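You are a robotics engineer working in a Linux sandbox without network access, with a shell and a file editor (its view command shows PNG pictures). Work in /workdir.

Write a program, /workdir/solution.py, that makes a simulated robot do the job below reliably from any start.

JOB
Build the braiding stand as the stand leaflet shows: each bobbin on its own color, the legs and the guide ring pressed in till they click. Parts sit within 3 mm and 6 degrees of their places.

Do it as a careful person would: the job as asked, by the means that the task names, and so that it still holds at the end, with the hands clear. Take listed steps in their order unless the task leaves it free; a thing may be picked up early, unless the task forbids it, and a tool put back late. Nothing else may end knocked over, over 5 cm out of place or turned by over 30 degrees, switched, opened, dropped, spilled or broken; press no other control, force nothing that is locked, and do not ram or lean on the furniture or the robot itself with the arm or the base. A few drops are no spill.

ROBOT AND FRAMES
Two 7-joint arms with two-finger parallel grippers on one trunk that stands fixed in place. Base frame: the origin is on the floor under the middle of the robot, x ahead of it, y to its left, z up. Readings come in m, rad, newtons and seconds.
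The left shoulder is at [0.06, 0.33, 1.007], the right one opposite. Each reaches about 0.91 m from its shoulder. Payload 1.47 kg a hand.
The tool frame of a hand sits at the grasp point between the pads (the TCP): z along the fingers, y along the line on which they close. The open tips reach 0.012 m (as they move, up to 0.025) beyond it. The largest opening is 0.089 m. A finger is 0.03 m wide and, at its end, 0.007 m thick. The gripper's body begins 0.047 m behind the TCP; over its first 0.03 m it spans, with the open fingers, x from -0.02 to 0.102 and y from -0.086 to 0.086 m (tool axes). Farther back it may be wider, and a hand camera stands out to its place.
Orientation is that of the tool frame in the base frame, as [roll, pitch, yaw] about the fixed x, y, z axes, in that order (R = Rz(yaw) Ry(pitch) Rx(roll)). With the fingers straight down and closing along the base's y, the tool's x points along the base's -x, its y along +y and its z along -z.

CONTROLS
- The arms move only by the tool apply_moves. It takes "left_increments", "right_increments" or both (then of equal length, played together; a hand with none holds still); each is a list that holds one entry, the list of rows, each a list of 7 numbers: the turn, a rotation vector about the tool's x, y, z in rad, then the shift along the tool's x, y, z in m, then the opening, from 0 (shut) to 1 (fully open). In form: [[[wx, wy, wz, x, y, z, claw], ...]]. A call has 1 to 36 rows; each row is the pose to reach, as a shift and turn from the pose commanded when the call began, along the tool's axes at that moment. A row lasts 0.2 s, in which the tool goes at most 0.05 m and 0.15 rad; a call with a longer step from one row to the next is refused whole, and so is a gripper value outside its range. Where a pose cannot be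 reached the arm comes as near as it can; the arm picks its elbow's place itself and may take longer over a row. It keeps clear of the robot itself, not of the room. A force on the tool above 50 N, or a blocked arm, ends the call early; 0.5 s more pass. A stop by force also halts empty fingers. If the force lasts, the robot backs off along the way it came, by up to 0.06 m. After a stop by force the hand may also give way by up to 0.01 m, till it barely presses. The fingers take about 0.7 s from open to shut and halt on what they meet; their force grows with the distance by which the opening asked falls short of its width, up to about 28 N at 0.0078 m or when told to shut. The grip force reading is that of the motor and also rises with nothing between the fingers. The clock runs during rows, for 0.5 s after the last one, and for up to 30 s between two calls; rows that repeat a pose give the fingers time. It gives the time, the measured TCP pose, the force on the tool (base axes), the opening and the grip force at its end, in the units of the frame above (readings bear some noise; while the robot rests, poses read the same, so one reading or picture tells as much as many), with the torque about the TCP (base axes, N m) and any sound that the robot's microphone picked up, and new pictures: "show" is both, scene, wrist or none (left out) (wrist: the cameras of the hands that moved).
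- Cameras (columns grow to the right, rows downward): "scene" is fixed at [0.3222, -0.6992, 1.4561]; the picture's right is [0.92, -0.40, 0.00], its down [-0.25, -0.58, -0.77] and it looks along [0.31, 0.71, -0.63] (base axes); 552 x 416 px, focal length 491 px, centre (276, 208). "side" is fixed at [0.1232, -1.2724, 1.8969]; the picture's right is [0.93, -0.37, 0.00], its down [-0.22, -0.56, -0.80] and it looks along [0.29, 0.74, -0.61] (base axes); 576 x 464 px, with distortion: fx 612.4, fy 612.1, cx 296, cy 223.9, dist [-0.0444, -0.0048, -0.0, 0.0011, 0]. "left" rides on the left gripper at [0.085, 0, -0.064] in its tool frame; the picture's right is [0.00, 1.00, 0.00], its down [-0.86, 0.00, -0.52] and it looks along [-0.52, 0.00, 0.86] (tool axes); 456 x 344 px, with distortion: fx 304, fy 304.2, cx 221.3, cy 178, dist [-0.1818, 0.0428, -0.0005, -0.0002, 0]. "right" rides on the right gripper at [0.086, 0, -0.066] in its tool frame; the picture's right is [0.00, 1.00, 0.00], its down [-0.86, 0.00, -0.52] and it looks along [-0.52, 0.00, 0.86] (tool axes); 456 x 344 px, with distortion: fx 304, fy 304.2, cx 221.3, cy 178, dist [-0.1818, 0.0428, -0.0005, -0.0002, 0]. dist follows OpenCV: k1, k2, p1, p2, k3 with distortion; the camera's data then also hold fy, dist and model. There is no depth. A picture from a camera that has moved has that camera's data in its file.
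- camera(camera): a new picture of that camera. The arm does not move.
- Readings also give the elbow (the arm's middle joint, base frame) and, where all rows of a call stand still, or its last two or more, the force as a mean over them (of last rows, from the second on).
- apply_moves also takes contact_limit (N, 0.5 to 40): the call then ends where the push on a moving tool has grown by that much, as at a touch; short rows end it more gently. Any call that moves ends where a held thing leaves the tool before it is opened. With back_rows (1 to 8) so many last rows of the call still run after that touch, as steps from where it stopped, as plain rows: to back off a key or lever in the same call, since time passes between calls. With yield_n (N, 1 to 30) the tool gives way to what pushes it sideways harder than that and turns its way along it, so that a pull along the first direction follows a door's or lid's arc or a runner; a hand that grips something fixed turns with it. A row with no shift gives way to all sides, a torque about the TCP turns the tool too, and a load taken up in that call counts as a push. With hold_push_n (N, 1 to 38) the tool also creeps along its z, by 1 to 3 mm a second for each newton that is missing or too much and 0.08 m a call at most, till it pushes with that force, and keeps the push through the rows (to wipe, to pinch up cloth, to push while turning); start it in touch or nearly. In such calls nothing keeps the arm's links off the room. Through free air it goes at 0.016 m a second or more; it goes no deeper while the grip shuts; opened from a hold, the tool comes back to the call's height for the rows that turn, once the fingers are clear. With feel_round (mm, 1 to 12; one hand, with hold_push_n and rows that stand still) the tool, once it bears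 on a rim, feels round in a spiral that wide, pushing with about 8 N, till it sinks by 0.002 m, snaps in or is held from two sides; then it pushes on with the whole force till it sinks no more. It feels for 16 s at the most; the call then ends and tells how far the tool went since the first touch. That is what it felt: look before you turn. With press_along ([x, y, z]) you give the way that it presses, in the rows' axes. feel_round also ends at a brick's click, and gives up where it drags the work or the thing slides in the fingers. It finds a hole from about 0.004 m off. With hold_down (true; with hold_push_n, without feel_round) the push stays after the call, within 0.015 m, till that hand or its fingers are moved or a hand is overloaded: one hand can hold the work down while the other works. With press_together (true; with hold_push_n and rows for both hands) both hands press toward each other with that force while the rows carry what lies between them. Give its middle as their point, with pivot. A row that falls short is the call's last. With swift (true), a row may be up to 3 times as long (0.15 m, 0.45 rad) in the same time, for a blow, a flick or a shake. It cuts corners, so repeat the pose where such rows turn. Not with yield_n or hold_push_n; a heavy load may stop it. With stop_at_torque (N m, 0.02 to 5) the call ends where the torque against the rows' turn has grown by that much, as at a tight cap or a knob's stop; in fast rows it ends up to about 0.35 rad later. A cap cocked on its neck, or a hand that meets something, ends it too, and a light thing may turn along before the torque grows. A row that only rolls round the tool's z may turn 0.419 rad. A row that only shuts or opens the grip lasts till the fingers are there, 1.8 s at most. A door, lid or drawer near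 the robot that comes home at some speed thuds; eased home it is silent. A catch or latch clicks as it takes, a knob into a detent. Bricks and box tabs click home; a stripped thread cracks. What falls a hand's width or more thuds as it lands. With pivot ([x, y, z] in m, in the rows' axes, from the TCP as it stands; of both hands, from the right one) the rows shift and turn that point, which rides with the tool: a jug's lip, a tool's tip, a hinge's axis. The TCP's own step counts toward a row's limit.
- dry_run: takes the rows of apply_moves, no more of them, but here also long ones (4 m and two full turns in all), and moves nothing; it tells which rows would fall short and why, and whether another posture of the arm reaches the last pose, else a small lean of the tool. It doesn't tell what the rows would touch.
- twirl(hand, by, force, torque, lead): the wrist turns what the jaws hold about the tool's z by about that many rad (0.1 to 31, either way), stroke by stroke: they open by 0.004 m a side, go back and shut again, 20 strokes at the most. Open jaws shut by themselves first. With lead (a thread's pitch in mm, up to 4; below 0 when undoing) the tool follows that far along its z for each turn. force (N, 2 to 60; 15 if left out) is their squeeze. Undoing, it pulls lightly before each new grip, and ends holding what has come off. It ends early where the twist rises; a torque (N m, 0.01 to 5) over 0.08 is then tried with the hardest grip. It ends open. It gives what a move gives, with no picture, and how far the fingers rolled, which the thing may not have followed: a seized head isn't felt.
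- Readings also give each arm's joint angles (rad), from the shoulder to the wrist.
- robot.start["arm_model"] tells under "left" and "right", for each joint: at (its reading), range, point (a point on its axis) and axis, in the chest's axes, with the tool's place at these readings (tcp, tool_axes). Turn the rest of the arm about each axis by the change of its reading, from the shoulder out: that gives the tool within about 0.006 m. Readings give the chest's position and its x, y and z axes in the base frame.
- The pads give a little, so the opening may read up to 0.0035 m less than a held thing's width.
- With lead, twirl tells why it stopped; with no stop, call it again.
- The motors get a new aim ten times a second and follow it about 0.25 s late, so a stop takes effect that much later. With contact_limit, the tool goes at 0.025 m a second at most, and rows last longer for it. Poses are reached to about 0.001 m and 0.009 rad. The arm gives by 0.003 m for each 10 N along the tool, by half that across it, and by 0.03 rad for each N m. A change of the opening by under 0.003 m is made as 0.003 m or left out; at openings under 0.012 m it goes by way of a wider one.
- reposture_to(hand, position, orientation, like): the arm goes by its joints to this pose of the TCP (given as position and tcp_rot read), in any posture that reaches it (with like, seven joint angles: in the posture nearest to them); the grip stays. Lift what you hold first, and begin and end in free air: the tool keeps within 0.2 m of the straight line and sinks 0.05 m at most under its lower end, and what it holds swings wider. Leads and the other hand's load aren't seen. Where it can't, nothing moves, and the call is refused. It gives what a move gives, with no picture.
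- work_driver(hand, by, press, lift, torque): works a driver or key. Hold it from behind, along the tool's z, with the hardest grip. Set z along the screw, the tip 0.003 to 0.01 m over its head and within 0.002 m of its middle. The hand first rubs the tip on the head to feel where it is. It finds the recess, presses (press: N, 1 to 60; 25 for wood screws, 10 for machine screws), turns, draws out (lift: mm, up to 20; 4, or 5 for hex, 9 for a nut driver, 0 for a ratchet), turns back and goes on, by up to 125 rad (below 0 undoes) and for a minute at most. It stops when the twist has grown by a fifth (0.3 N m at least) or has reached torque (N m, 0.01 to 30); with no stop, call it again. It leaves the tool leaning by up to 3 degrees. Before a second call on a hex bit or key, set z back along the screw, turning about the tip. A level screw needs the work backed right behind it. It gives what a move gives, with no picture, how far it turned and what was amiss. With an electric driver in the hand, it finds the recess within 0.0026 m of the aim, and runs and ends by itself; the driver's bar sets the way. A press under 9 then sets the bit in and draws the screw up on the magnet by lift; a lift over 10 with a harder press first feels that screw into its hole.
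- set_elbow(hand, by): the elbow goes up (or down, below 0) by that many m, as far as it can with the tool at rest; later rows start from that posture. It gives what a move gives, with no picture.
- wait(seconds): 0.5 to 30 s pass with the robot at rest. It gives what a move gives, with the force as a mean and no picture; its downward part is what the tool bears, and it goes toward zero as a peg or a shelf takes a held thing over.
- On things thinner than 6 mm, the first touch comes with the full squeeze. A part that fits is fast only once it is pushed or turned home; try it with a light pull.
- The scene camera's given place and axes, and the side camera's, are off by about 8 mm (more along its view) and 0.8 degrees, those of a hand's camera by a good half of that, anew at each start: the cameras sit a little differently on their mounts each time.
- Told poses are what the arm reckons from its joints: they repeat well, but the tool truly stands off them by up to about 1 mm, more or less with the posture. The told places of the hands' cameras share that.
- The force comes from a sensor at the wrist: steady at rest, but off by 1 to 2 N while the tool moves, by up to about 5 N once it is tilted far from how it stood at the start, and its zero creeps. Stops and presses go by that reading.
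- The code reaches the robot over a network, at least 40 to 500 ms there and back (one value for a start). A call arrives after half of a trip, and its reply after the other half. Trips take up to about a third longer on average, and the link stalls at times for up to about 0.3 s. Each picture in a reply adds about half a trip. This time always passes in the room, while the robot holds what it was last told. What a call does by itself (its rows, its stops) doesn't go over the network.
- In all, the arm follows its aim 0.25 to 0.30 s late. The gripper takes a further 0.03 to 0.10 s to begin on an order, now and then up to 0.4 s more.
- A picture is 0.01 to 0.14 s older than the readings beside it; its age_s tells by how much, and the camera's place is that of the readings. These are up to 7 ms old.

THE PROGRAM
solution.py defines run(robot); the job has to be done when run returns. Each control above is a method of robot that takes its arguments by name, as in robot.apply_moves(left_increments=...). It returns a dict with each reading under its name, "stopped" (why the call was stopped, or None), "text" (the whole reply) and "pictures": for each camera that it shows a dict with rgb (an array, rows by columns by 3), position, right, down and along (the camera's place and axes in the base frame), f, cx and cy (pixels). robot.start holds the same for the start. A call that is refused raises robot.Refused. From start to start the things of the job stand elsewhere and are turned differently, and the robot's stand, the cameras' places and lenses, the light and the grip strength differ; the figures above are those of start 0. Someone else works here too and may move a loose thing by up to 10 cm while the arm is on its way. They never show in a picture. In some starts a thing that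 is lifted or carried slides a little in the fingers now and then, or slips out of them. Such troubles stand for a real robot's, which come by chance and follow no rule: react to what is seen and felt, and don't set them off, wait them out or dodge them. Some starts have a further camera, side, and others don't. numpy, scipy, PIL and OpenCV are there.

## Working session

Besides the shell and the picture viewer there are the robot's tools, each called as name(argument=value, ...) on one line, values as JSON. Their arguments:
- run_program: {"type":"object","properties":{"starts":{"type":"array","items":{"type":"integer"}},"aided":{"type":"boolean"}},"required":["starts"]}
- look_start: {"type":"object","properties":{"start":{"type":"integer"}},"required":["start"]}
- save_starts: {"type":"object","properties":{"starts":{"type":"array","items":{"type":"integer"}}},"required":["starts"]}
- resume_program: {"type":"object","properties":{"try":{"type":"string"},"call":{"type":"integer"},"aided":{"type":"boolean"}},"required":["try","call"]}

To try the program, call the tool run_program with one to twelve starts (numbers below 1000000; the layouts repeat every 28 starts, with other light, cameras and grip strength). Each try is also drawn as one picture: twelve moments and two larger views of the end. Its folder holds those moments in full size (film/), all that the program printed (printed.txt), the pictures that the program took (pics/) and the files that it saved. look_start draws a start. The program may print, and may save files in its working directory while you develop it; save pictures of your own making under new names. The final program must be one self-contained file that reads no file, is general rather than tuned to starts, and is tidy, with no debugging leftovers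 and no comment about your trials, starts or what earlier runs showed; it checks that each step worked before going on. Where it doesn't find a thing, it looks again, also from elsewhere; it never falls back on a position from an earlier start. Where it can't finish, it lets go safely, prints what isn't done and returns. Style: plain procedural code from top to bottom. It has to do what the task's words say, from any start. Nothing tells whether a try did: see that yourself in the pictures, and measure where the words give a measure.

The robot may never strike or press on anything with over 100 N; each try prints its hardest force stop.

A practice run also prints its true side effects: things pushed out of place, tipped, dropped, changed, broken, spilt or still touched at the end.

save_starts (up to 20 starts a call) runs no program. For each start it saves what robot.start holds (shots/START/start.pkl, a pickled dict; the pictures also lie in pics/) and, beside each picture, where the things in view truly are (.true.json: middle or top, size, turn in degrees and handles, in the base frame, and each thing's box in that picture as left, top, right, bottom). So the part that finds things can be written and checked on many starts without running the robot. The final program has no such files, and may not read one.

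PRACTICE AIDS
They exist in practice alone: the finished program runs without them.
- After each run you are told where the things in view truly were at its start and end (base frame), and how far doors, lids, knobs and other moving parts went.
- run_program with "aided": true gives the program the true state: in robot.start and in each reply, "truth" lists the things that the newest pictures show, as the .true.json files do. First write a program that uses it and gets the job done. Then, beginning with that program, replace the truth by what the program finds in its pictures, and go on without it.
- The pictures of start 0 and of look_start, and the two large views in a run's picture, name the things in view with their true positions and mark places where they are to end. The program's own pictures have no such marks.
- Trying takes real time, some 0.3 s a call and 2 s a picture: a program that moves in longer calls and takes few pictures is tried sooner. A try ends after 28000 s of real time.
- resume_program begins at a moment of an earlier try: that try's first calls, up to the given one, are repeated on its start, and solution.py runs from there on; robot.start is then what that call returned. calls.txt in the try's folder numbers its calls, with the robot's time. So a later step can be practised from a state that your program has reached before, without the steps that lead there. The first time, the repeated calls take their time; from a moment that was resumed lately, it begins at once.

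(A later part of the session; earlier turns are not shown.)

```bash
cd /workdir && cat src/p6.py src/p7.py
```

```text
# ---------------------------------------------------------------- planning

def spins():
    """Turns about a part's axis, in steps of 5 degrees."""
    return np.array([pose(turn=angle * UP) for angle in np.radians(np.arange(0, 360, 5))])


def standoff(job, hand, tools):
    """The poses from which the hand comes to these, and to which it draws back."""
    return within_reach(job, hand, tools @ pose((0, 0, -STANDOFF)), 0.003)


def grasps_for(name):
    """The ways to hold a part, as poses of the tool in the part's frame, and the cost of each for a poor hold."""
    part, tools, costs = PARTS[name], [], []
    tip, (side, height) = tip_reach(part['width']), part['grip']
    line = [(0, 0, z) for radius, low, high, _ in part['stack'] if 2 * radius > part['width'] - 0.003
            for z in np.arange(low + 0.0005, high, 0.001)]
    ways = ([(0, 0, side), (0, 0, -side)] if side else
            itertools.product(np.radians(np.arange(-90, 91, 10)), (-0.007, 0, 0.007), [0]))
    for (lean, shift, side), depth in itertools.product(ways, (0.001, 0.003, 0.0045, 0.008, 0.012, 0.0155)):
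        tool = pose((0, side, height)) @ hand_pose(0, lean) @ pose((shift, 0, depth - tip))
        across, _, along = moved(inverse(tool), line).T
        covered = ((np.abs(across) < 0.0125) & (along < tip - 0.002) & (along > tip - 0.035)).sum()
        if covered > 3 and (lean or not shift):
            tools.append(tool)
            costs.append(6 / covered + 25 * abs(shift) + depth)
    return np.array(tools), np.array(costs)


def wrist_bend(job, hand, tools):
    """The angle by which the hand points down from the line of the forearm, with the elbow up."""
    arm = wrist_of(job, hand, tools) - job['shoulder'][hand]
    length, outward = norm(arm), unit(arm * (1, 1, 0))
    corner = np.arccos(np.clip((FOREARM ** 2 + length ** 2 - UPPER_ARM ** 2) / (2 * FOREARM * length), -1, 1))
    pitch = np.arctan2(-tools[:, 2, 2], (tools[:, :3, 2] * outward).sum(1))
    return pitch - (corner + 0.224 - np.arcsin(arm[:, 2] / length))


def pose_costs(job, hand, tools, name, frame, width, rise):
    """What speaks against each pose for taking or leaving a part that is at frame; inf rules a pose out.

    The open hand comes and goes along its fingers; closed to the width, it rises or sinks by rise.
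    """
    shape, tools = tools.shape[:-2], tools.reshape(-1, 4, 4)
    raised, back = shifted(tools, rise * UP), standoff(job, hand, tools)
    halfway = (tools + back) / 2
    tilt, turn = np.arccos(np.clip(-tools[:, 2, 2], -1, 1)), heading_of(job, hand, tools)[0]
    spare = np.min([reach_left(job, hand, poses) for poses in (tools, raised)], 0)
    bend = np.minimum(wrist_bend(job, hand, tools), wrist_bend(job, hand, back))
    across = np.abs(tools[:, 1, 3] - job['shoulder'][hand][1])
    costs = (tilt ** 2 + 0.02 * turn ** 2 + 0.5 * (turn / 2.3) ** 6 + 0.7 * np.exp(-spare / 0.015)
             + 0.7 * expit((0.15 - bend) / 0.1) + expit((across - 0.52) / 0.02))
    costs[(tilt > 1.1) | (np.abs(turn) > 2.6) | (spare < 0.002)] = np.inf
    solids = obstacles(job, hand, [name])
    upright = solids[len(FIXTURES):]
    own = [] if name == 'top' else part_solids(name, frame)
    for poses, opening, things, scale in (
            (tools, width, solids, 0.0015), (tools, width + ROOM, solids, 0.0015), (tools, width + ROOM, upright, 0.003),
            (halfway, width + ROOM, solids + own, 0.003), (back, width + ROOM, solids + own, 0.005),
            (raised, width, solids, 0.005)):
        live = np.flatnonzero(np.isfinite(costs))
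        free = gaps(job, hand, poses[live], hand_balls(opening), things).min(1)
        costs[live] += np.where(free < 0.001, np.inf, np.exp(-np.maximum(free, 0) / scale))
    return costs.reshape(shape)


def plan(job, hand, name, target):
    """The best way for a hand to bring a part to a target.

    Gives its cost, the part's pose and the tool's as it is taken, and the part's pose as it is left.
    """
    part, step = PARTS[name], 18 if name == 'top' else 1
    grasps, hold = grasps_for(name)
    tools, best = spins()[:, None] @ grasps, (np.inf, None, None, None)
    rest = shifted(target, part.get('proud', 0) * UP)
    places = pose_costs(job, hand, rest @ tools, name, rest, part['width'], part['entry'] + HOVER)
    places = places.reshape(-1, step, len(grasps))
    for frame in [job['parts'][name]] + [job['parts'][name] @ FLIP] * part['flips']:
        wrist_turns = 3 - np.einsum('...ij,ij', (frame @ tools)[..., :3, :3], job['aim'][hand][:3, :3])
        costs = (pose_costs(job, hand, frame @ tools, name, frame, part['width'], 0.03) + 0.04 * wrist_turns
                 + hold + np.tile(places.min(0), (len(places), 1)))
        spin, grasp = np.unravel_index(costs.argmin(), costs.shape)
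        if costs[spin, grasp] < best[0]:
            turn = places[:, spin % step, grasp].argmin() * step + spin % step - spin
            best = costs[spin, grasp], frame, frame @ tools[spin, grasp], target @ spins()[turn]
    return best


def seat_of(job, name):
    return job['stand'] @ pose(SEATS[name])


def free_patch(job, name):
    """A place on the board with room for a part and the fingers, as near to both hands as can be."""
    size = max(radius_of(name), height_of(name) / 2)
    grid = np.mgrid[-1:1:28j, -1:1:56j].reshape(2, -1).T * (BOARD_HALF - 0.03) + BOARD_MIDDLE
    points = moved(job['stand'], np.c_[grid, np.full(len(grid), BOARD_Z + 0.01)])
    others = [solid for other, frame in job['parts'].items() if other != name for solid in part_solids(other, frame)]
    room = distance_to(fixture_solids(job['stand'])[1:] + others, points) - size
    far = np.max([norm(points - job['shoulder'][hand]) for hand in HANDS], 0)
    return points[np.argmin(far + np.exp(-room / 0.015))]


def resting_pose(job, name, frame, place):
    """A part's pose where, turned like frame, it rests at a place."""
    frame = shifted(frame, -frame[:3, 3])
    return shifted(frame, (*place[:2], resting_heights(name, frame, place[None], job['stand'])[0]))


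def choose(job, name):
    """The hand for a part and where it is to bring it: its seat, or else first a free patch, for a better grasp.

    On that patch the part is left upright, or leaning so little that it rights itself, or lying toward the arm.
    """
    options = [(plan(job, hand, name, seat_of(job, name))[0], hand, None) for hand in HANDS]
    if min(option[0] for option in options) > 5:
        place = free_patch(job, name)
        tilts = {0: 3, 0.25: 3.3, -0.25: 3.3, 0.5: 4, -0.5: 4, np.pi / 2: 6} if name in BOBBINS else {0: 3}
        for hand, (tilt, cost) in itertools.product(HANDS, ({np.pi / 2: 3} if name in LEGS else tilts).items()):
            away = place - job['shoulder'][hand]
            turned = pose(turn=np.arctan2(away[1], away[0]) * UP) @ pose(turn=(0, tilt, 0))
            target = resting_pose(job, name, turned, place)
            options.append((plan(job, hand, name, target)[0] + cost, hand, target))
    cost, hand, target = min(options, key=lambda option: option[0])
    if cost == np.inf:
        raise Setback('no grasp was found')
    return hand, target


# ---------------------------------------------------------------- handling

def feel_to(job, hand, end, pace=0.004):
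    """Goes slowly to a pose and stops at a touch. Gives how far short it ended."""
    for _ in range(3):
        poses = between(job, hand, job['aim'][hand], end, pace)
        if send(job, hand, poses[:30], contact_limit=4) or len(poses) <= 30:
            break
    return norm((measured(job, hand) - end)[:3, 3])


def bear_down(job, hand, zero, force, depth):
    """Presses straight down, up to a click, that force or that depth, and then takes the load off.

    The arm gives sideways under load, so each step steers against the drift and the side force.
    """
    start, aim, clicks = measured(job, hand), job['aim'][hand], job['clicks']
    for _ in range(30):
        load, now = force_on(job, hand) - zero, measured(job, hand)
        if job['clicks'] > clicks or load[2] > force or now[2, 3] < start[2, 3] - depth:
            break
        step = 0.7 * (start - now)[:3, 3] + 0.0003 * load
        step[2] = -min(0.0035, 0.0015 + (force - load[2]) / 3000)
        ahead = shifted(job['aim'][hand], step) @ pose(turn=0.7 * turn_of(inverse(now) @ start))
        if send(job, hand, [ahead] * 2, loaded=True):
            break
    back = shifted(aim, (measured(job, hand) - start)[2, 3] * UP)
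    send(job, hand, between(job, hand, job['aim'][hand], back, 0.008), loaded=True)


def look_again(job, hand, name):
    """Renews a part's pose with a close picture, and checks that it is still where the survey showed it."""
    frame, close, blockers = job['parts'][name], photograph(job, hand), blockers_of(job, [name])
    if name not in LEGS + ['top']:
        frame = search_near(name, frame[:3, 3], [close] + job['views'], job['stand'], blockers)[1]
    merit, seen = judge(name, frame, [close], blockers, STANDING)
    if merit < LEAST_MERIT - 0.1 or norm((seen - frame)[:3, 3]) > 0.005:
        raise Setback('it is no longer where it was seen')
    job['parts'][name] = seen if name in LEGS + ['top'] else frame


def holds(job, hand, name):
    return abs(opening_of(job, hand) - PARTS[name]['width'] + 0.001) < 0.004


def check_hold(job, hand, name):
    if not holds(job, hand, name):
        raise Setback('the fingers stand at %.1f mm' % (1000 * opening_of(job, hand)))


def pick_up(job, hand, name, target):
    """Takes a part and lifts it; its target is its seat where None. Gives the pose in which to leave it."""
    for looked in (False, True):
        cost, frame, tool, goal = plan(job, hand, name, seat_of(job, name) if target is None else target)
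        if cost == np.inf:
            raise Setback('no grasp was found')
        set_fingers(job, hand, PARTS[name]['width'] + ROOM)
        travel(job, hand, standoff(job, hand, tool))
        if not looked:
            look_again(job, hand, name)
    job['way out'] = job['aim'][hand]
    if feel_to(job, hand, tool) > 0.004:
        raise Setback('the fingers touched something on their way to it')
    set_fingers(job, hand, 0)
    check_hold(job, hand, name)
    lag = (inverse(tool) @ measured(job, hand))[:3, 3] * (1, 0, 1)  # the fingers centre the part along y
    job['held'] = name, shifted(inverse(tool) @ frame, -lag)
    job['origin'], job['way out'] = inverse(job['stand']) @ frame, None
    move(job, hand, shifted(measured(job, hand), 0.03 * UP))
    check_hold(job, hand, name)
    return goal


def look_in_hand(job, hand, grasp, doubt):
    """Takes a picture from which it corrects both how the part sits in the fingers and where the stand is.

    A part that has slid or swung far from the given grasp must match better by doubt to be believed.
    """
    name, view, tool = job['held'][0], photograph(job, hand), measured(job, hand)
    pinch = pose((0, 0, tip_reach(PARTS[name]['width']) - 0.008))
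    size = np.array([radius_of(name), radius_of(name), height_of(name) / 2])

    def slid(change):
        return pinch @ pose(change[:3], change[3:6]) @ inverse(pinch) @ grasp

    def in_camera(change, view):  # the last two unknowns allow for chamfered edges
        return inverse(view['camera']) @ tool @ slid(change) @ np.diag([*(1 + change[[6, 6, 7]] / size), 1])

    results = []
    roll, twist = (0.01, 0.04) if name == 'top' else (0.004, 0.004)  # the top rolls on the finger in its bore
    for slide, swing in itertools.product(0.003 * np.arange(-2, 4), 0.04 * np.array([0, 1, 2.5, 5, 8, 11, -1, -2.5, -5, -8, -11])):
        spread = (0.0015 + 0.01 * abs(swing), 0.0007, 0.0007 + abs(slide), roll, 0.015 + abs(swing), twist, 0.0003, 0.0003)
        change, (share,) = align(name, [view], in_camera, spread, [], (5, 3, 2, 2),
                                 np.array([0, 0, slide, 0, swing, 0, 0, 0]))
        results.append((share - doubt * bool(slide or swing), change))
    share, change = max(results, key=lambda result: result[0])
    job['held'] = name, slid(change) if share > 0.25 else grasp
    refit_stand(job, [view], blockers_of(job, [name])[2:] + part_solids(name, tool @ job['held'][1]), 0.0015)


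def thread_on(job, hand, goal, entry):
    """Lowers the held part onto its pin or into its socket, which begins at entry above the goal.

    Where it meets the rim, it lifts and tries again a little to the side, in a widening spiral.
    Tells whether it went down.
    """
    name, grasp = job['held']
    tool, rim, zero = goal @ inverse(grasp), entry, force_on(job, hand)

    def gap():
        return (measured(job, hand) - tool)[2, 3]

    for count in range(14):
        aside = 0.00075 * np.sqrt(count) * np.array([np.cos(2.4 * count), np.sin(2.4 * count), 0])
        move(job, hand, shifted(tool, aside + (rim + 0.0035) * UP))
        feel_to(job, hand, shifted(tool, aside - 0.004 * UP), 0.0025)
        if gap() < rim - 0.0035 and (gap() > 0.002 or name in LEGS):
            bear_down(job, hand, zero, 15 if name in LEGS else 6, gap() + 0.004)
        if gap() < entry / 2:
            return norm((measured(job, hand) - tool)[:2, 3]) < 0.0045
        rim = max(gap(), entry - 0.002)
    return False


def let_go(job, hand, frame):
    """Opens the fingers, leaves the part at frame and draws back."""
    name = job['held'][0]
    set_fingers(job, hand, PARTS[name]['width'] + ROOM)
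    job['parts'][name], job['held'] = frame, None
    move(job, hand, standoff(job, hand, measured(job, hand)))


def put_down(job, hand, goal):
    """Leaves the held part standing or lying free."""
    name, grasp = job['held']
    travel(job, hand, shifted(goal @ inverse(grasp), 0.025 * UP))
    feel_to(job, hand, shifted(goal @ inverse(grasp), -0.004 * UP))
    rights_itself = goal[2, 2] > 0.8
    let_go(job, hand, resting_pose(job, name, np.eye(4), goal[:3, 3]) if rights_itself else goal)


def insert(job, hand, on_stand, entry):
    """Brings the held part onto a pin or into a socket, at a pose in the stand's frame, and leaves it there."""
    name, grasp = job['held']

    def hover():
        return shifted(job['stand'] @ on_stand @ inverse(job['held'][1]), (entry + HOVER) * UP)

    travel(job, hand, hover())
    for doubt in (0.12, 1, 0):
        check_hold(job, hand, name)
        look_in_hand(job, hand, grasp, doubt)
        move(job, hand, hover())
        if thread_on(job, hand, job['stand'] @ on_stand, entry):
            let_go(job, hand, job['stand'] @ on_stand)
            return
        move(job, hand, hover())
    raise Setback('it did not go into its seat')


def press_home(job, hand, name):
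    """Presses a part down with the fingertips till it clicks: a leg on its shoulder, the ring on its flange."""
    seat, clicks, is_leg = seat_of(job, name), job['clicks'], name in LEGS
    opening, height = (0.007, 0.058) if is_leg else (0.038, 0.0105)
    tools = []
    for lean in np.radians(np.arange(-30, 31, 5)):
        edge = (0, 0, -0.007 * np.tan(abs(lean))) if is_leg else (0.012 * np.sign(lean), 0, 0)
        tools.append(pose((0, 0, height + PARTS[name]['proud'] + 0.004)) @ hand_pose(0, lean)
                     @ pose(edge - tip_reach(opening) * UP))
    tools = (seat @ spins()[:, None] @ np.array(tools)).reshape(-1, 4, 4)
    costs = pose_costs(job, hand, tools, name, seat, opening, 0.01) + 8 * (1 + tools[:, 2, 2])
    if costs.min() == np.inf:
        raise Setback('no way to press it was found')
    tool = tools[costs.argmin()]
    set_fingers(job, hand, opening + ROOM * is_leg)
    travel(job, hand, (tool + standoff(job, hand, tool)) / 2)
    job['way out'] = standoff(job, hand, tool)
    feel_to(job, hand, tool)
    zero = force_on(job, hand)
    if is_leg:
        set_fingers(job, hand, 0)
    feel_to(job, hand, shifted(measured(job, hand), -0.012 * UP))
    if job['clicks'] == clicks:
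        bear_down(job, hand, zero, 42, 0.008)
    set_fingers(job, hand, opening + ROOM * is_leg)
    move(job, hand, job['way out'])
    job['way out'] = None


def in_seat(job, name, views):
    """Whether the pictures show a part in its seat."""
    seat = seat_of(job, name)
    merit, frame = judge(name, seat, views, blockers_of(job, [name]), STANDING)
    return merit > 0.3 and norm((frame - seat)[:3, 3]) < 0.005


# ---------------------------------------------------------------- the job

def build_in(job, name):
    """Does one step of the leaflet, or else sets the part down where it can be grasped better."""
    job['searches'] = 0 if name in job['parts'] else job['searches'] + 1
    if name not in job['parts']:
        raise Setback('it was not found')
    clicks = job['clicks']
    if norm((job['parts'][name] - seat_of(job, name))[:3, 3]) > 0.006:
        hand, target = choose(job, name)
        use_hand(job, hand)
        goal = pick_up(job, hand, name, target)
        if target is not None:
            put_down(job, hand, goal)
            take_stock(job)
            return
        clicks = job['clicks']
        insert(job, hand, inverse(job['stand']) @ goal, PARTS[name]['entry'])
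        if not in_seat(job, name, [photograph(job, hand)]):
            raise Setback('the picture does not show it in its seat')
    if 'proud' in PARTS[name]:
        for _ in range(3):
            if job['clicks'] == clicks:
                press_home(job, job['hand'], name)
        if job['clicks'] == clicks:
            job['doubts'].append('no click was heard from the ' + name)
    job['done'].append(name)


def free_hand(job):
    """After a setback: puts what the hand still holds back where it came from, and draws the hand clear."""
    hand = job['hand']
    if job['held'] and holds(job, hand, job['held'][0]):
        name, origin = job['held'][0], job['origin']
        try:
            if name in LEGS and origin[2, 2] > 0.9:
                insert(job, hand, origin, 0.0145)
            else:
                put_down(job, hand, job['stand'] @ origin)
        except Setback as setback:
            print('the %s could not be put back: %s' % (name, setback))
            feel_to(job, hand, shifted(job['aim'][hand], -0.3 * UP))
            let_go(job, hand, measured(job, hand) @ job['held'][1])
    job['held'] = None
    set_fingers(job, hand, min(opening_of(job, hand) + ROOM * (job['claw'][hand] == 0), FULL_OPENING))
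    way_out, job['way out'] = job['way out'], None
    if way_out is not None:
        move(job, hand, way_out)


def run(robot):
    job, setbacks, lost = new_job(robot), 0, True
    try:
        get_ready(job)
    except Setback as setback:
        print('not done: nothing was built, as', setback)
        return
    for name in SEATS:
        for _ in range(10):
            if name in job['done'] or setbacks > 20 or job['searches'] > 2:
                break
            try:
                if lost:
                    take_stock(job)
                    lost = False
                build_in(job, name)
            except (Setback, robot.Refused) as setback:
                print('%s: %s' % (name, setback))
                setbacks, lost = setbacks + 1, True
                with contextlib.suppress(Setback, robot.Refused):
                    free_hand(job)
        if name not in job['done']:
            print('not done:', ', '.join(name for name in SEATS if name not in job['done']))
            break
    with contextlib.suppress(Setback, robot.Refused):
        park(job, job['hand'])
    for doubt in job['doubts']:
        print('not confirmed:', doubt)
```

```bash
cd /workdir && cat src/p2.py src/p3.py
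```

```text
# ---------------------------------------------------------------- pictures

def make_view(picture):
    """A picture with its camera's pose as told and as calibrated."""
    told = pose(picture['position'])
    told[:3, :3] = Rotation.from_matrix(np.array([picture[k] for k in ('right', 'down', 'along')]).T).as_matrix()
    return dict(told=told, camera=told, fingers=[], lens=np.array(picture.get('dist', np.zeros(5)), float),
                focal=np.array([picture['f'], picture.get('fy', picture['f'])]),
                centre=np.array([picture['cx'], picture['cy']]),
                image=cv2.GaussianBlur(np.asarray(picture['rgb'], np.float32), (0, 0), 0.7))


def pixels(view, points):
    """Where points, given in the camera's frame, fall in its picture."""
    depth = np.maximum(points[..., 2], 1e-3)
    x, y = np.clip(points[..., 0] / depth, -1.3, 1.3), np.clip(points[..., 1] / depth, -1.3, 1.3)
    k1, k2, p1, p2, k3 = view['lens']
    r2 = x * x + y * y
    gain = 1 + r2 * (k1 + r2 * (k2 + r2 * k3))
    return np.stack([x * gain + 2 * p1 * x * y + p2 * (r2 + 2 * x * x),
                     y * gain + 2 * p2 * x * y + p1 * (r2 + 2 * y * y)], -1) * view['focal'] + view['centre']


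def project(view, points):
    return pixels(view, moved(inverse(view['camera']), points))


def rays(view, places):
    """The directions, in the base frame, in which the camera sees these pixels."""
    flat = cv2.undistortPoints(((np.array(places) - view['centre']) / view['focal'])[:, None], np.eye(3), view['lens'])
    return np.c_[flat[:, 0], np.ones(len(flat))] @ view['camera'][:3, :3].T


def in_picture(view, places, border=3):
    rows, columns = view['image'].shape[:2]
    return (places > border).all(-1) & (places < (columns - border - 1, rows - border - 1)).all(-1)


def sample(image, places):
    return cv2.remap(image, places.astype(np.float32), None, cv2.INTER_LINEAR, borderMode=cv2.BORDER_REPLICATE)


def circle(x, y, z, radius):
    """Points and tangents of a level circle."""
    angles = np.linspace(0, 2 * np.pi, int(np.clip(radius * 3000, 16, 120)), endpoint=False)
    cos, sin = np.cos(angles), np.sin(angles)
    return np.c_[x + radius * cos, y + radius * sin, z + 0 * cos, -sin, cos, 0 * cos]


def outline(name, eye):
    """Points and tangents of the edges that the base or a part shows to an eye, in its own frame."""
    if name == 'base':
        return np.vstack([circle(x, y, 0, SPOT_RADIUS) for x, y in SPOTS.values()]
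                         + [circle(x, y, 0, 0.0052) for x, y in SOCKETS])
    part, away, edges = PARTS[name], np.hypot(eye[0], eye[1]), []
    for radius, low, high, _ in part['stack']:
        edges += [circle(0, 0, low, radius), circle(0, 0, high, radius)]
        if away > 1.5 * radius and high - low > 0.003:
            for angle in np.arctan2(eye[1], eye[0]) + np.arccos(radius / away) * np.array([-1, 1]):
                edges.append([(radius * np.cos(angle), radius * np.sin(angle), z, 0, 0, 1)
                              for z in np.arange(low + 0.001, high, 0.002)])
    edges = np.vstack(edges)
    edges = [edges[~hidden(part_solids(name, np.eye(4)), edges[:, :3], eye, -0.0001)]]
    near = np.copysign(height_of(name) / 2, eye[2])
    if abs(eye[2]) > abs(near) + 0.2 * away:
        far = -near
        if 'funnel' in part and near > 0:
            edges.append(circle(0, 0, near, part['funnel'][0]))
            near -= part['funnel'][1]
        for x, y, radius in part['bores']:
            edges.append(circle(x, y, near, radius))
            if radius > 0.01:
                bottom = circle(x, y, far, radius)
                mouth = bottom[:, :2] + (eye - bottom[:, :3])[:, :2] * (near - far) / (eye[2] - far)
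                edges.append(bottom[norm(mouth) < radius - 0.001])
    return np.vstack(edges)


def shown_edges(view, name, in_camera, blockers):
    """The edge points in view: in the model's frame, in the picture, and the direction across each."""
    edges, eye = outline(name, inverse(in_camera)[:3, 3]), view['camera'][:3, 3]
    places, points = pixels(view, moved(in_camera, edges[:, :3])), moved(view['camera'] @ in_camera, edges[:, :3])
    seen = (in_picture(view, places) & ~hidden(blockers, points, eye, -0.0003)
            & ~hidden(view['fingers'], points, eye, 0.0008))
    edges, places = edges[seen], places[seen]
    along = unit(pixels(view, moved(in_camera, edges[:, :3] + 1e-4 * edges[:, 3:])) - places)
    return edges[:, :3], places, np.c_[along[:, 1], -along[:, 0]]


def match_edges(view, name, in_camera, blockers, reach):
    """For each edge point that the camera can see: the picture's edge within reach pixels across it."""
    points, places, across = shown_edges(view, name, in_camera, blockers)
    if not len(points):
        return points, places, across, np.zeros(0)
    along = np.c_[-across[:, 1], across[:, 0]]
    steps = np.arange(-reach - 2, reach + 2.01, 0.25)
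    colours = sum(sample(view['image'], (places + side * along)[:, None] + steps[:, None] * across[:, None])
                  for side in (-1, 0, 1)) / 3
    slope, steps = norm(colours[:, 8:] - colours[:, :-8]), steps[4:-4]
    crest = np.zeros_like(slope)
    crest[:, 1:-1] = slope[:, 1:-1] * (slope[:, 1:-1] >= np.maximum(slope[:, 2:], slope[:, :-2]))
    best = (np.sqrt(crest) * np.exp(-0.5 * (steps / reach) ** 2)).argmax(1)
    strength = crest[np.arange(len(best)), best]
    weights = np.maximum(slope - 0.7 * strength[:, None], 0) * (np.abs(steps - steps[best, None]) < 1.1)
    offset = (weights @ steps) / (weights.sum(1) + 1e-9)
    noise = 2.5 + 0.025 * colours.mean((1, 2))
    return points, places + offset[:, None] * across, across, np.clip((strength / noise - 1) / 2, 0, 1)


def align(name, views, in_camera, spread, blockers, reaches, first=0.0):
    """Finds the unknowns for which the model, placed by in_camera(unknowns, view), lies on the pictures' edges.

    spread tells how far each unknown may be expected from 0. Also gives the share of edges met in each view.
    """
    spread = np.array(spread, float)
    scaled = first / (spread + 1e-12)
    for reach in reaches:
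        matches = [match_edges(view, name, in_camera(scaled * spread, view), blockers, reach) for view in views]
        trust = np.concatenate([match[3] for match in matches])

        def misses(values):
            return np.concatenate([((pixels(view, moved(in_camera(values * spread, view), points)) - found)
                                    * across).sum(1) for view, (points, found, across, _) in zip(views, matches)])

        start = misses(scaled)
        slopes = np.array([(misses(scaled + 0.01 * axis) - start) / 0.01 for axis in np.eye(len(spread))]).T
        step = np.zeros(len(spread))
        for _ in range(6):
            weighted = slopes.T * trust / (1 + ((start + slopes @ step) / (0.25 * reach)) ** 2)
            step = -np.linalg.solve(weighted @ slopes + np.eye(len(spread)), weighted @ start + scaled)
        scaled = scaled + step
    met = np.split(trust * np.exp(-0.5 * (misses(scaled) / 0.7) ** 2), np.cumsum([len(m[3]) for m in matches])[:-1])
    return scaled * spread, [share.sum() / max(len(share), 25) for share in met]


def fit(name, frame, views, spread, blockers, reaches=(6, 4, 3, 2, 2)):
    """Corrects a pose by the pictures; spread is along and about the base's axes."""
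    def corrected(change):
        return pose(frame[:3, 3] + change[:3], change[3:]) @ shifted(frame, -frame[:3, 3])

    change, shares = align(name, views, lambda change, view: inverse(view['camera']) @ corrected(change),
                           spread, blockers, reaches)
    return corrected(change), shares


def spot_blobs(view, colour):
    """The larger blobs of a spot's colour, as their pixels."""
    hue, saturation, value = np.moveaxis(cv2.cvtColor(view['image'] / 255, cv2.COLOR_RGB2HSV), -1, 0)
    middle, width, least = {'red': (9, 13, 0.68), 'yellow': (48, 11, 0.6), 'green': (112, 35, 0.3),
                            'blue': (228, 17, 0.4)}[colour]
    mask = (np.abs((hue - middle + 180) % 360 - 180) < width) & (saturation > least) & (value > 0.15)
    count, labels, stats, _ = cv2.connectedComponentsWithStats(mask.astype(np.uint8))
    largest = sorted(range(1, count), key=lambda k: -stats[k, cv2.CC_STAT_AREA])[:5]
    return [np.argwhere(labels == k)[:, ::-1].astype(np.float32) for k in largest if stats[k, cv2.CC_STAT_AREA] > 40]


def spot_base(view):
    """The stand's frame from three or four of the coloured spots in one picture, or None."""
    seen = {}
    for colour in SPOTS:
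        seen[colour] = [None]
        for blob in spot_blobs(view, colour):
            ways = rays(view, cv2.convexHull(blob)[:, 0])
            if len(ways) > 4 and (ways[:, 2] < -0.2).all():
                moments = cv2.moments((ways[:, :2] / -ways[:, 2:] * 1000).astype(np.float32))
                seen[colour].append((complex(moments['m10'], moments['m01']) / (moments['m00'] + 1e-9) / 1000,
                                     np.sqrt(moments['m00'] / np.pi) / 1000))
    best, least = None, 0.012
    for blobs in itertools.product(*seen.values()):
        used = [(complex(*SPOTS[colour]), *blob) for colour, blob in zip(SPOTS, blobs) if blob]
        if len(used) < 3:
            continue
        model, found, radii = np.array(used).T
        (factor, middle), *_ = np.linalg.lstsq(np.c_[model, np.ones(len(model))], found, rcond=None)
        drop = 1 / (abs(factor) + 1e-9)
        error = (np.abs(factor * model + middle - found).max() * drop + 0.004 * (4 - len(used))
                 + np.abs(radii.real * drop - SPOT_RADIUS).mean())
        place = view['camera'][:3, 3] + drop * np.array([middle.real, middle.imag, -1])
        if error < least and 0.55 < place[2] < 0.95:
            best, least = pose(place, np.angle(factor) * UP), error
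    return best


# ---------------------------------------------------------------- finding parts

def visible(view, points, blockers):
    eye = view['camera'][:3, 3]
    return (in_picture(view, project(view, points)) & ~hidden(view['fingers'], points, eye, 0.003)
            & ~hidden(blockers, points, eye))


def board_colour(views, stand):
    """The colour in which a camera sees the lit board."""
    grid = np.mgrid[-1:1:24j, -1:1:48j].reshape(2, -1).T * BOARD_HALF * 0.95 + BOARD_MIDDLE
    points = moved(stand, np.c_[grid, np.full(len(grid), BOARD_Z)])
    points = points[ground_height(stand, points) < points[:, 2] + 0.002]
    colours = np.vstack([sample(view['image'], project(view, points)[None])[0][visible(view, points, [])]
                         for view in views])
    low, high = np.percentile(colours[:, 2], (55, 90))
    return np.median(colours[(colours[:, 2] >= low) & (colours[:, 2] <= high)], 0)


def likeness(view, material):
    """For each pixel, from 0 to 1, how much it looks like a material. Colours are taken against the board's."""
    if material not in view:
        red, green, blue = np.moveaxis(np.log(view['image'] / view['board']['colour'] + 0.06), -1, 0)
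        chroma, hue = np.hypot(red - green, blue - green), np.degrees(np.arctan2(blue - green, red - green))
        if material == 'black':
            size = int(0.06 * view['focal'][0] / (view['camera'][2, 3] - view['board']['height']))
            around = cv2.morphologyEx(green, cv2.MORPH_CLOSE, np.ones((size, size)))
            fits = expit((0.24 - chroma) / 0.03) * expit((around - green - 0.36) / 0.1)
        else:
            low, high, least = HUES[material]
            fits = expit((hue - low) / 2) * expit((high - hue) / 2) * expit((chroma / least - 1) * 8)
        view[material] = fits.astype(np.float32)
    return view[material]


def silhouette(name, frame, eye):
    """Points of a screen through a part's middle, and which piece the eye sees there: -1 is just beside the part."""
    solids, stack = part_solids(name, frame), PARTS[name]['stack']
    size, pitch = np.hypot(radius_of(name), height_of(name) / 2) + 0.005, max(radius_of(name) / 9, 0.0025)
    way = unit(frame[:3, 3] - eye)
    across = unit(np.cross(way, (0.8, 0.6, 0)))
    grid = np.mgrid[-size:size:pitch, -size:size:pitch].reshape(2, -1).T
    points = frame[:3, 3] + grid @ np.array([across, np.cross(way, across)])
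    points = points[hidden(solids, 2 * points - eye, eye, 0.002 + pitch)]
    behind, pieces = 2 * points - eye, np.full(len(points), -1)
    upper_end_shows = bool(way @ frame[:3, 2] < 0)
    for k in range(len(stack))[::1 if upper_end_shows else -1]:
        pieces[hidden([solids[k]], behind, eye)] = k
    for _, _, radius in PARTS[name]['bores'][:1]:
        mouth = stack[-1][2] if upper_end_shows else stack[0][1]
        keep = ~hidden([cylinder(frame, radius, mouth - 1e-4, mouth + 1e-4)], behind, eye)
        points, pieces = points[keep], pieces[keep]
    return points, pieces


def colour_match(name, frame, shifts, views, blockers):
    """For each shift of a part's pose: how well the colours fill its shape and stop at its outline, up to 1."""
    materials = {k: piece[3] for k, piece in enumerate(PARTS[name]['stack']) if piece[3] != 'gloss'}
    sums, counts = np.zeros((2, len(shifts))), np.zeros((2, 1))
    for view in views:
        points, pieces = silhouette(name, frame, view['camera'][:3, 3])
        seen = visible(view, points + radius_of(name) * unit(view['camera'][:3, 3] - points), blockers)
        if not seen.any():
            continue
        places, pieces = project(view, points[seen] + shifts[:, None]), pieces[seen]
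        fits = {material: sample(likeness(view, material), places) for material in set(materials.values())}
        sums[0] += sum(fits[material][:, pieces == k].sum(1) for k, material in materials.items())
        sums[1] += np.max(list(fits.values()), 0)[:, pieces < 0].sum(1)
        counts += [[np.isin(pieces, list(materials)).sum()], [(pieces < 0).sum()]]
    inside, beside = sums / np.maximum(counts, 40)
    return inside - (0.3 if name == 'ring' else 0.8) * beside


def direction_match(name, frame, shifts, views, blockers, blur):
    """For each shift of a part's pose: how well the pictures' edges, blurred by that many m, run along its own."""
    total, count = np.zeros(len(shifts)), 0
    for view in views:
        width = max(0.5, round(2 * blur * view['focal'][0] / norm((frame - view['camera'])[:3, 3])) / 2)
        if width not in view:
            down, right = np.gradient(np.log(view['image'] + 12), axis=(0, 1))
            doubled = np.dstack([(right ** 2 - down ** 2).sum(2), (2 * right * down).sum(2)])
            view[width] = cv2.GaussianBlur(doubled / (norm(doubled)[..., None] + 0.004), (0, 0), width)
        points, _, across = shown_edges(view, name, inverse(view['camera']) @ frame, blockers)
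        if len(points):
            found = sample(view[width], project(view, moved(frame, points) + shifts[:, None]))
            total += (found * np.c_[across[:, 0] ** 2 - across[:, 1] ** 2, 2 * across.prod(1)]).sum((1, 2))
            count += len(points)
    return total / max(count, 60)


def resting_heights(name, frame, places, stand):
    """The height of a part's middle where, turned like that, it rests on what lies under each place."""
    skin = np.vstack([circle(0, 0, z, radius * share)[::2, :3] for radius, low, high, _ in PARTS[name]['stack']
                      for z in np.linspace(low, high, 2 + int((high - low) / 0.015)) for share in (1, 0.6)])
    skin = skin @ frame[:3, :3].T
    return (ground_height(stand, places[:, None] + skin) - skin[:, 2]).max(1)


def attitudes(name, uneven):
    """The ways in which a part may be turned at rest: on an end, on its side, or leaning over an edge."""
    part, long = PARTS[name], height_of(name) > 2 * radius_of(name)
    tilts = [np.pi / 2] * long + ([0.27, 0.55] + [1.1] * long) * uneven
    if name in LEGS:
        tilts = [np.pi / 2] + [np.pi / 2 - 0.15, np.pi / 2 + 0.15] * uneven
    turns = np.linspace(0, 2 * np.pi, 36 if name in LEGS else 12, endpoint=False)
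    frames = [np.eye(4)] + [pose(turn=turn * UP) @ pose(turn=(0, tilt, 0)) for tilt in tilts for turn in turns]
    return frames if part['flips'] or name in LEGS else frames + [frame @ FLIP for frame in frames]


def colour_peaks(name, views, stand, blockers):
    """The places on the table where the views agree on a patch of a part's main colour."""
    stack, pitch = PARTS[name]['stack'][:2], 0.005
    grid = np.moveaxis(np.mgrid[-0.27:0.33:pitch, -0.66:0.66:pitch, 0:1], 0, -1)
    points = moved(stand, grid.reshape(-1, 3))
    points[:, 2] = ground_height(stand, points) + min(radius_of(name), height_of(name) / 2)
    coloured = blockers + [cylinder(stand @ pose((x, y, 0)), SPOT_RADIUS, -0.001, 0) for x, y in SPOTS.values()]
    votes, counts, main = np.zeros((3, len(points)))
    for view in views:
        eye, seen, places = view['camera'][:3, 3], visible(view, points, []), project(view, points)[None]
        fits = np.array([sample(likeness(view, piece[3]), places)[0] for piece in stack])
        lit = np.flatnonzero(seen & (fits.max(0) > 0.05))
        seen[lit] = ~hidden(coloured, 2 * points[lit] - eye, eye, 0.002)
        votes, counts, main = votes + fits.max(0) * seen, counts + seen, np.maximum(main, fits[-1] * seen)
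    votes, main = (votes / (counts + 0.7)).reshape(grid.shape[:2]), main.reshape(grid.shape[:2])
    size = np.sqrt(radius_of(name) * max(radius_of(name), height_of(name) / 2)) / pitch
    votes = gaussian_filter(votes, 0.6 * size) - gaussian_filter(votes, 2 * size)
    votes *= np.minimum(8 * gaussian_filter(main, size), 1)
    peaks = np.flatnonzero((votes == maximum_filter(votes, int(2 * size) + 1)) & (votes > 0.3 * votes.max() + 0.01))
    return points[peaks[np.argsort(-votes.ravel()[peaks])][:5]]


def judge(name, frame, views, blockers, spread):
    """Fits a pose to the pictures' edges. Gives its merit, up to 1, and the fitted pose."""
    scale = max(view['focal'][0] / norm((frame - view['camera'])[:3, 3]) for view in views)
    reaches = np.maximum(np.array([0.0025, 0.002, 0.001, 0.0006]) * scale, 1.5).round(1)
    turns = np.arange(18) * np.pi / 36 if name == 'top' else [0]
    fits = [fit(name, frame @ pose(turn=turn * UP), views, spread, blockers, reaches) for turn in turns]
    frame, shares = max(fits, key=lambda result: sum(result[1]))
    here = name, frame, np.zeros((1, 3)), views, blockers
    return (np.mean(shares) + direction_match(*here, 0)[0] + colour_match(*here)[0]) / 3, frame


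def views_of(place, views, blockers):
    """The views that show a place, nearest first."""
    showing = [view for view in views if visible(view, place + [[0, 0, 0.012]], blockers)[0]]
    return sorted(showing, key=lambda view: norm(view['camera'][:3, 3] - place))


def search_near(name, place, views, stand, blockers):
    """The best pose for a part that rests near a place, and its merit."""
    views = views_of(place, views, blockers)
    if not views:
        return 0.0, None
    window = max(0.015, 0.35 * height_of(name))
    places = place + np.mgrid[-window:window + 1e-4:0.003, -window:window + 1e-4:0.003, 0:1].reshape(3, -1).T
    uneven = bool(np.ptp(ground_height(stand, place + circle(0, 0, 0, window + radius_of(name))[:, :3])) > 0.003)
    guesses = []
    for frame in attitudes(name, uneven):
        places[:, 2] = resting_heights(name, frame, places, stand)
        middle = places[len(places) // 2]
        around = name, shifted(frame, middle), places - middle, views[:3], blockers
        scores = colour_match(*around) + 2 * direction_match(*around, 0.0012)
        guesses.append((scores.max(), shifted(frame, places[scores.argmax()])))
    results = []
    for _, frame in guesses[:1] + sorted(guesses[1:], key=lambda guess: -guess[0])[:5]:
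        upright = frame[2, 2]
        lean = 0.004 if abs(upright) == 1 else 0.15 if uneven else 0.03
        merit, frame = judge(name, frame, views, blockers, (0.003, 0.003, 0.0015, lean, lean, 0.15))
        if abs(upright) == 1 or abs(frame[2, 2]) < 0.99 or name == 'top':
            results.append((merit - 0.02 * (upright < 1) - 0.06 * (upright < -0.5), frame))
    return max(results, key=lambda result: result[0])


def find_parts(names, views, stand, known):
    """Searches the whole table for these parts; the best matches claim their places first."""
    blockers = [solid for name, frame in known.items() for solid in part_solids(name, frame)]
    matches = [(*search_near(name, place, views, stand, blockers), name)
               for name in names for place in colour_peaks(name, views, stand, blockers)]
    found = {}
    for merit, frame, name in sorted(matches, key=lambda match: -match[0]):
        if merit > LEAST_MERIT and name not in found and distance_to(blockers, frame[:3, 3]) > 0.005:
            found[name] = frame
            blockers = blockers + part_solids(name, frame)
    return found
```

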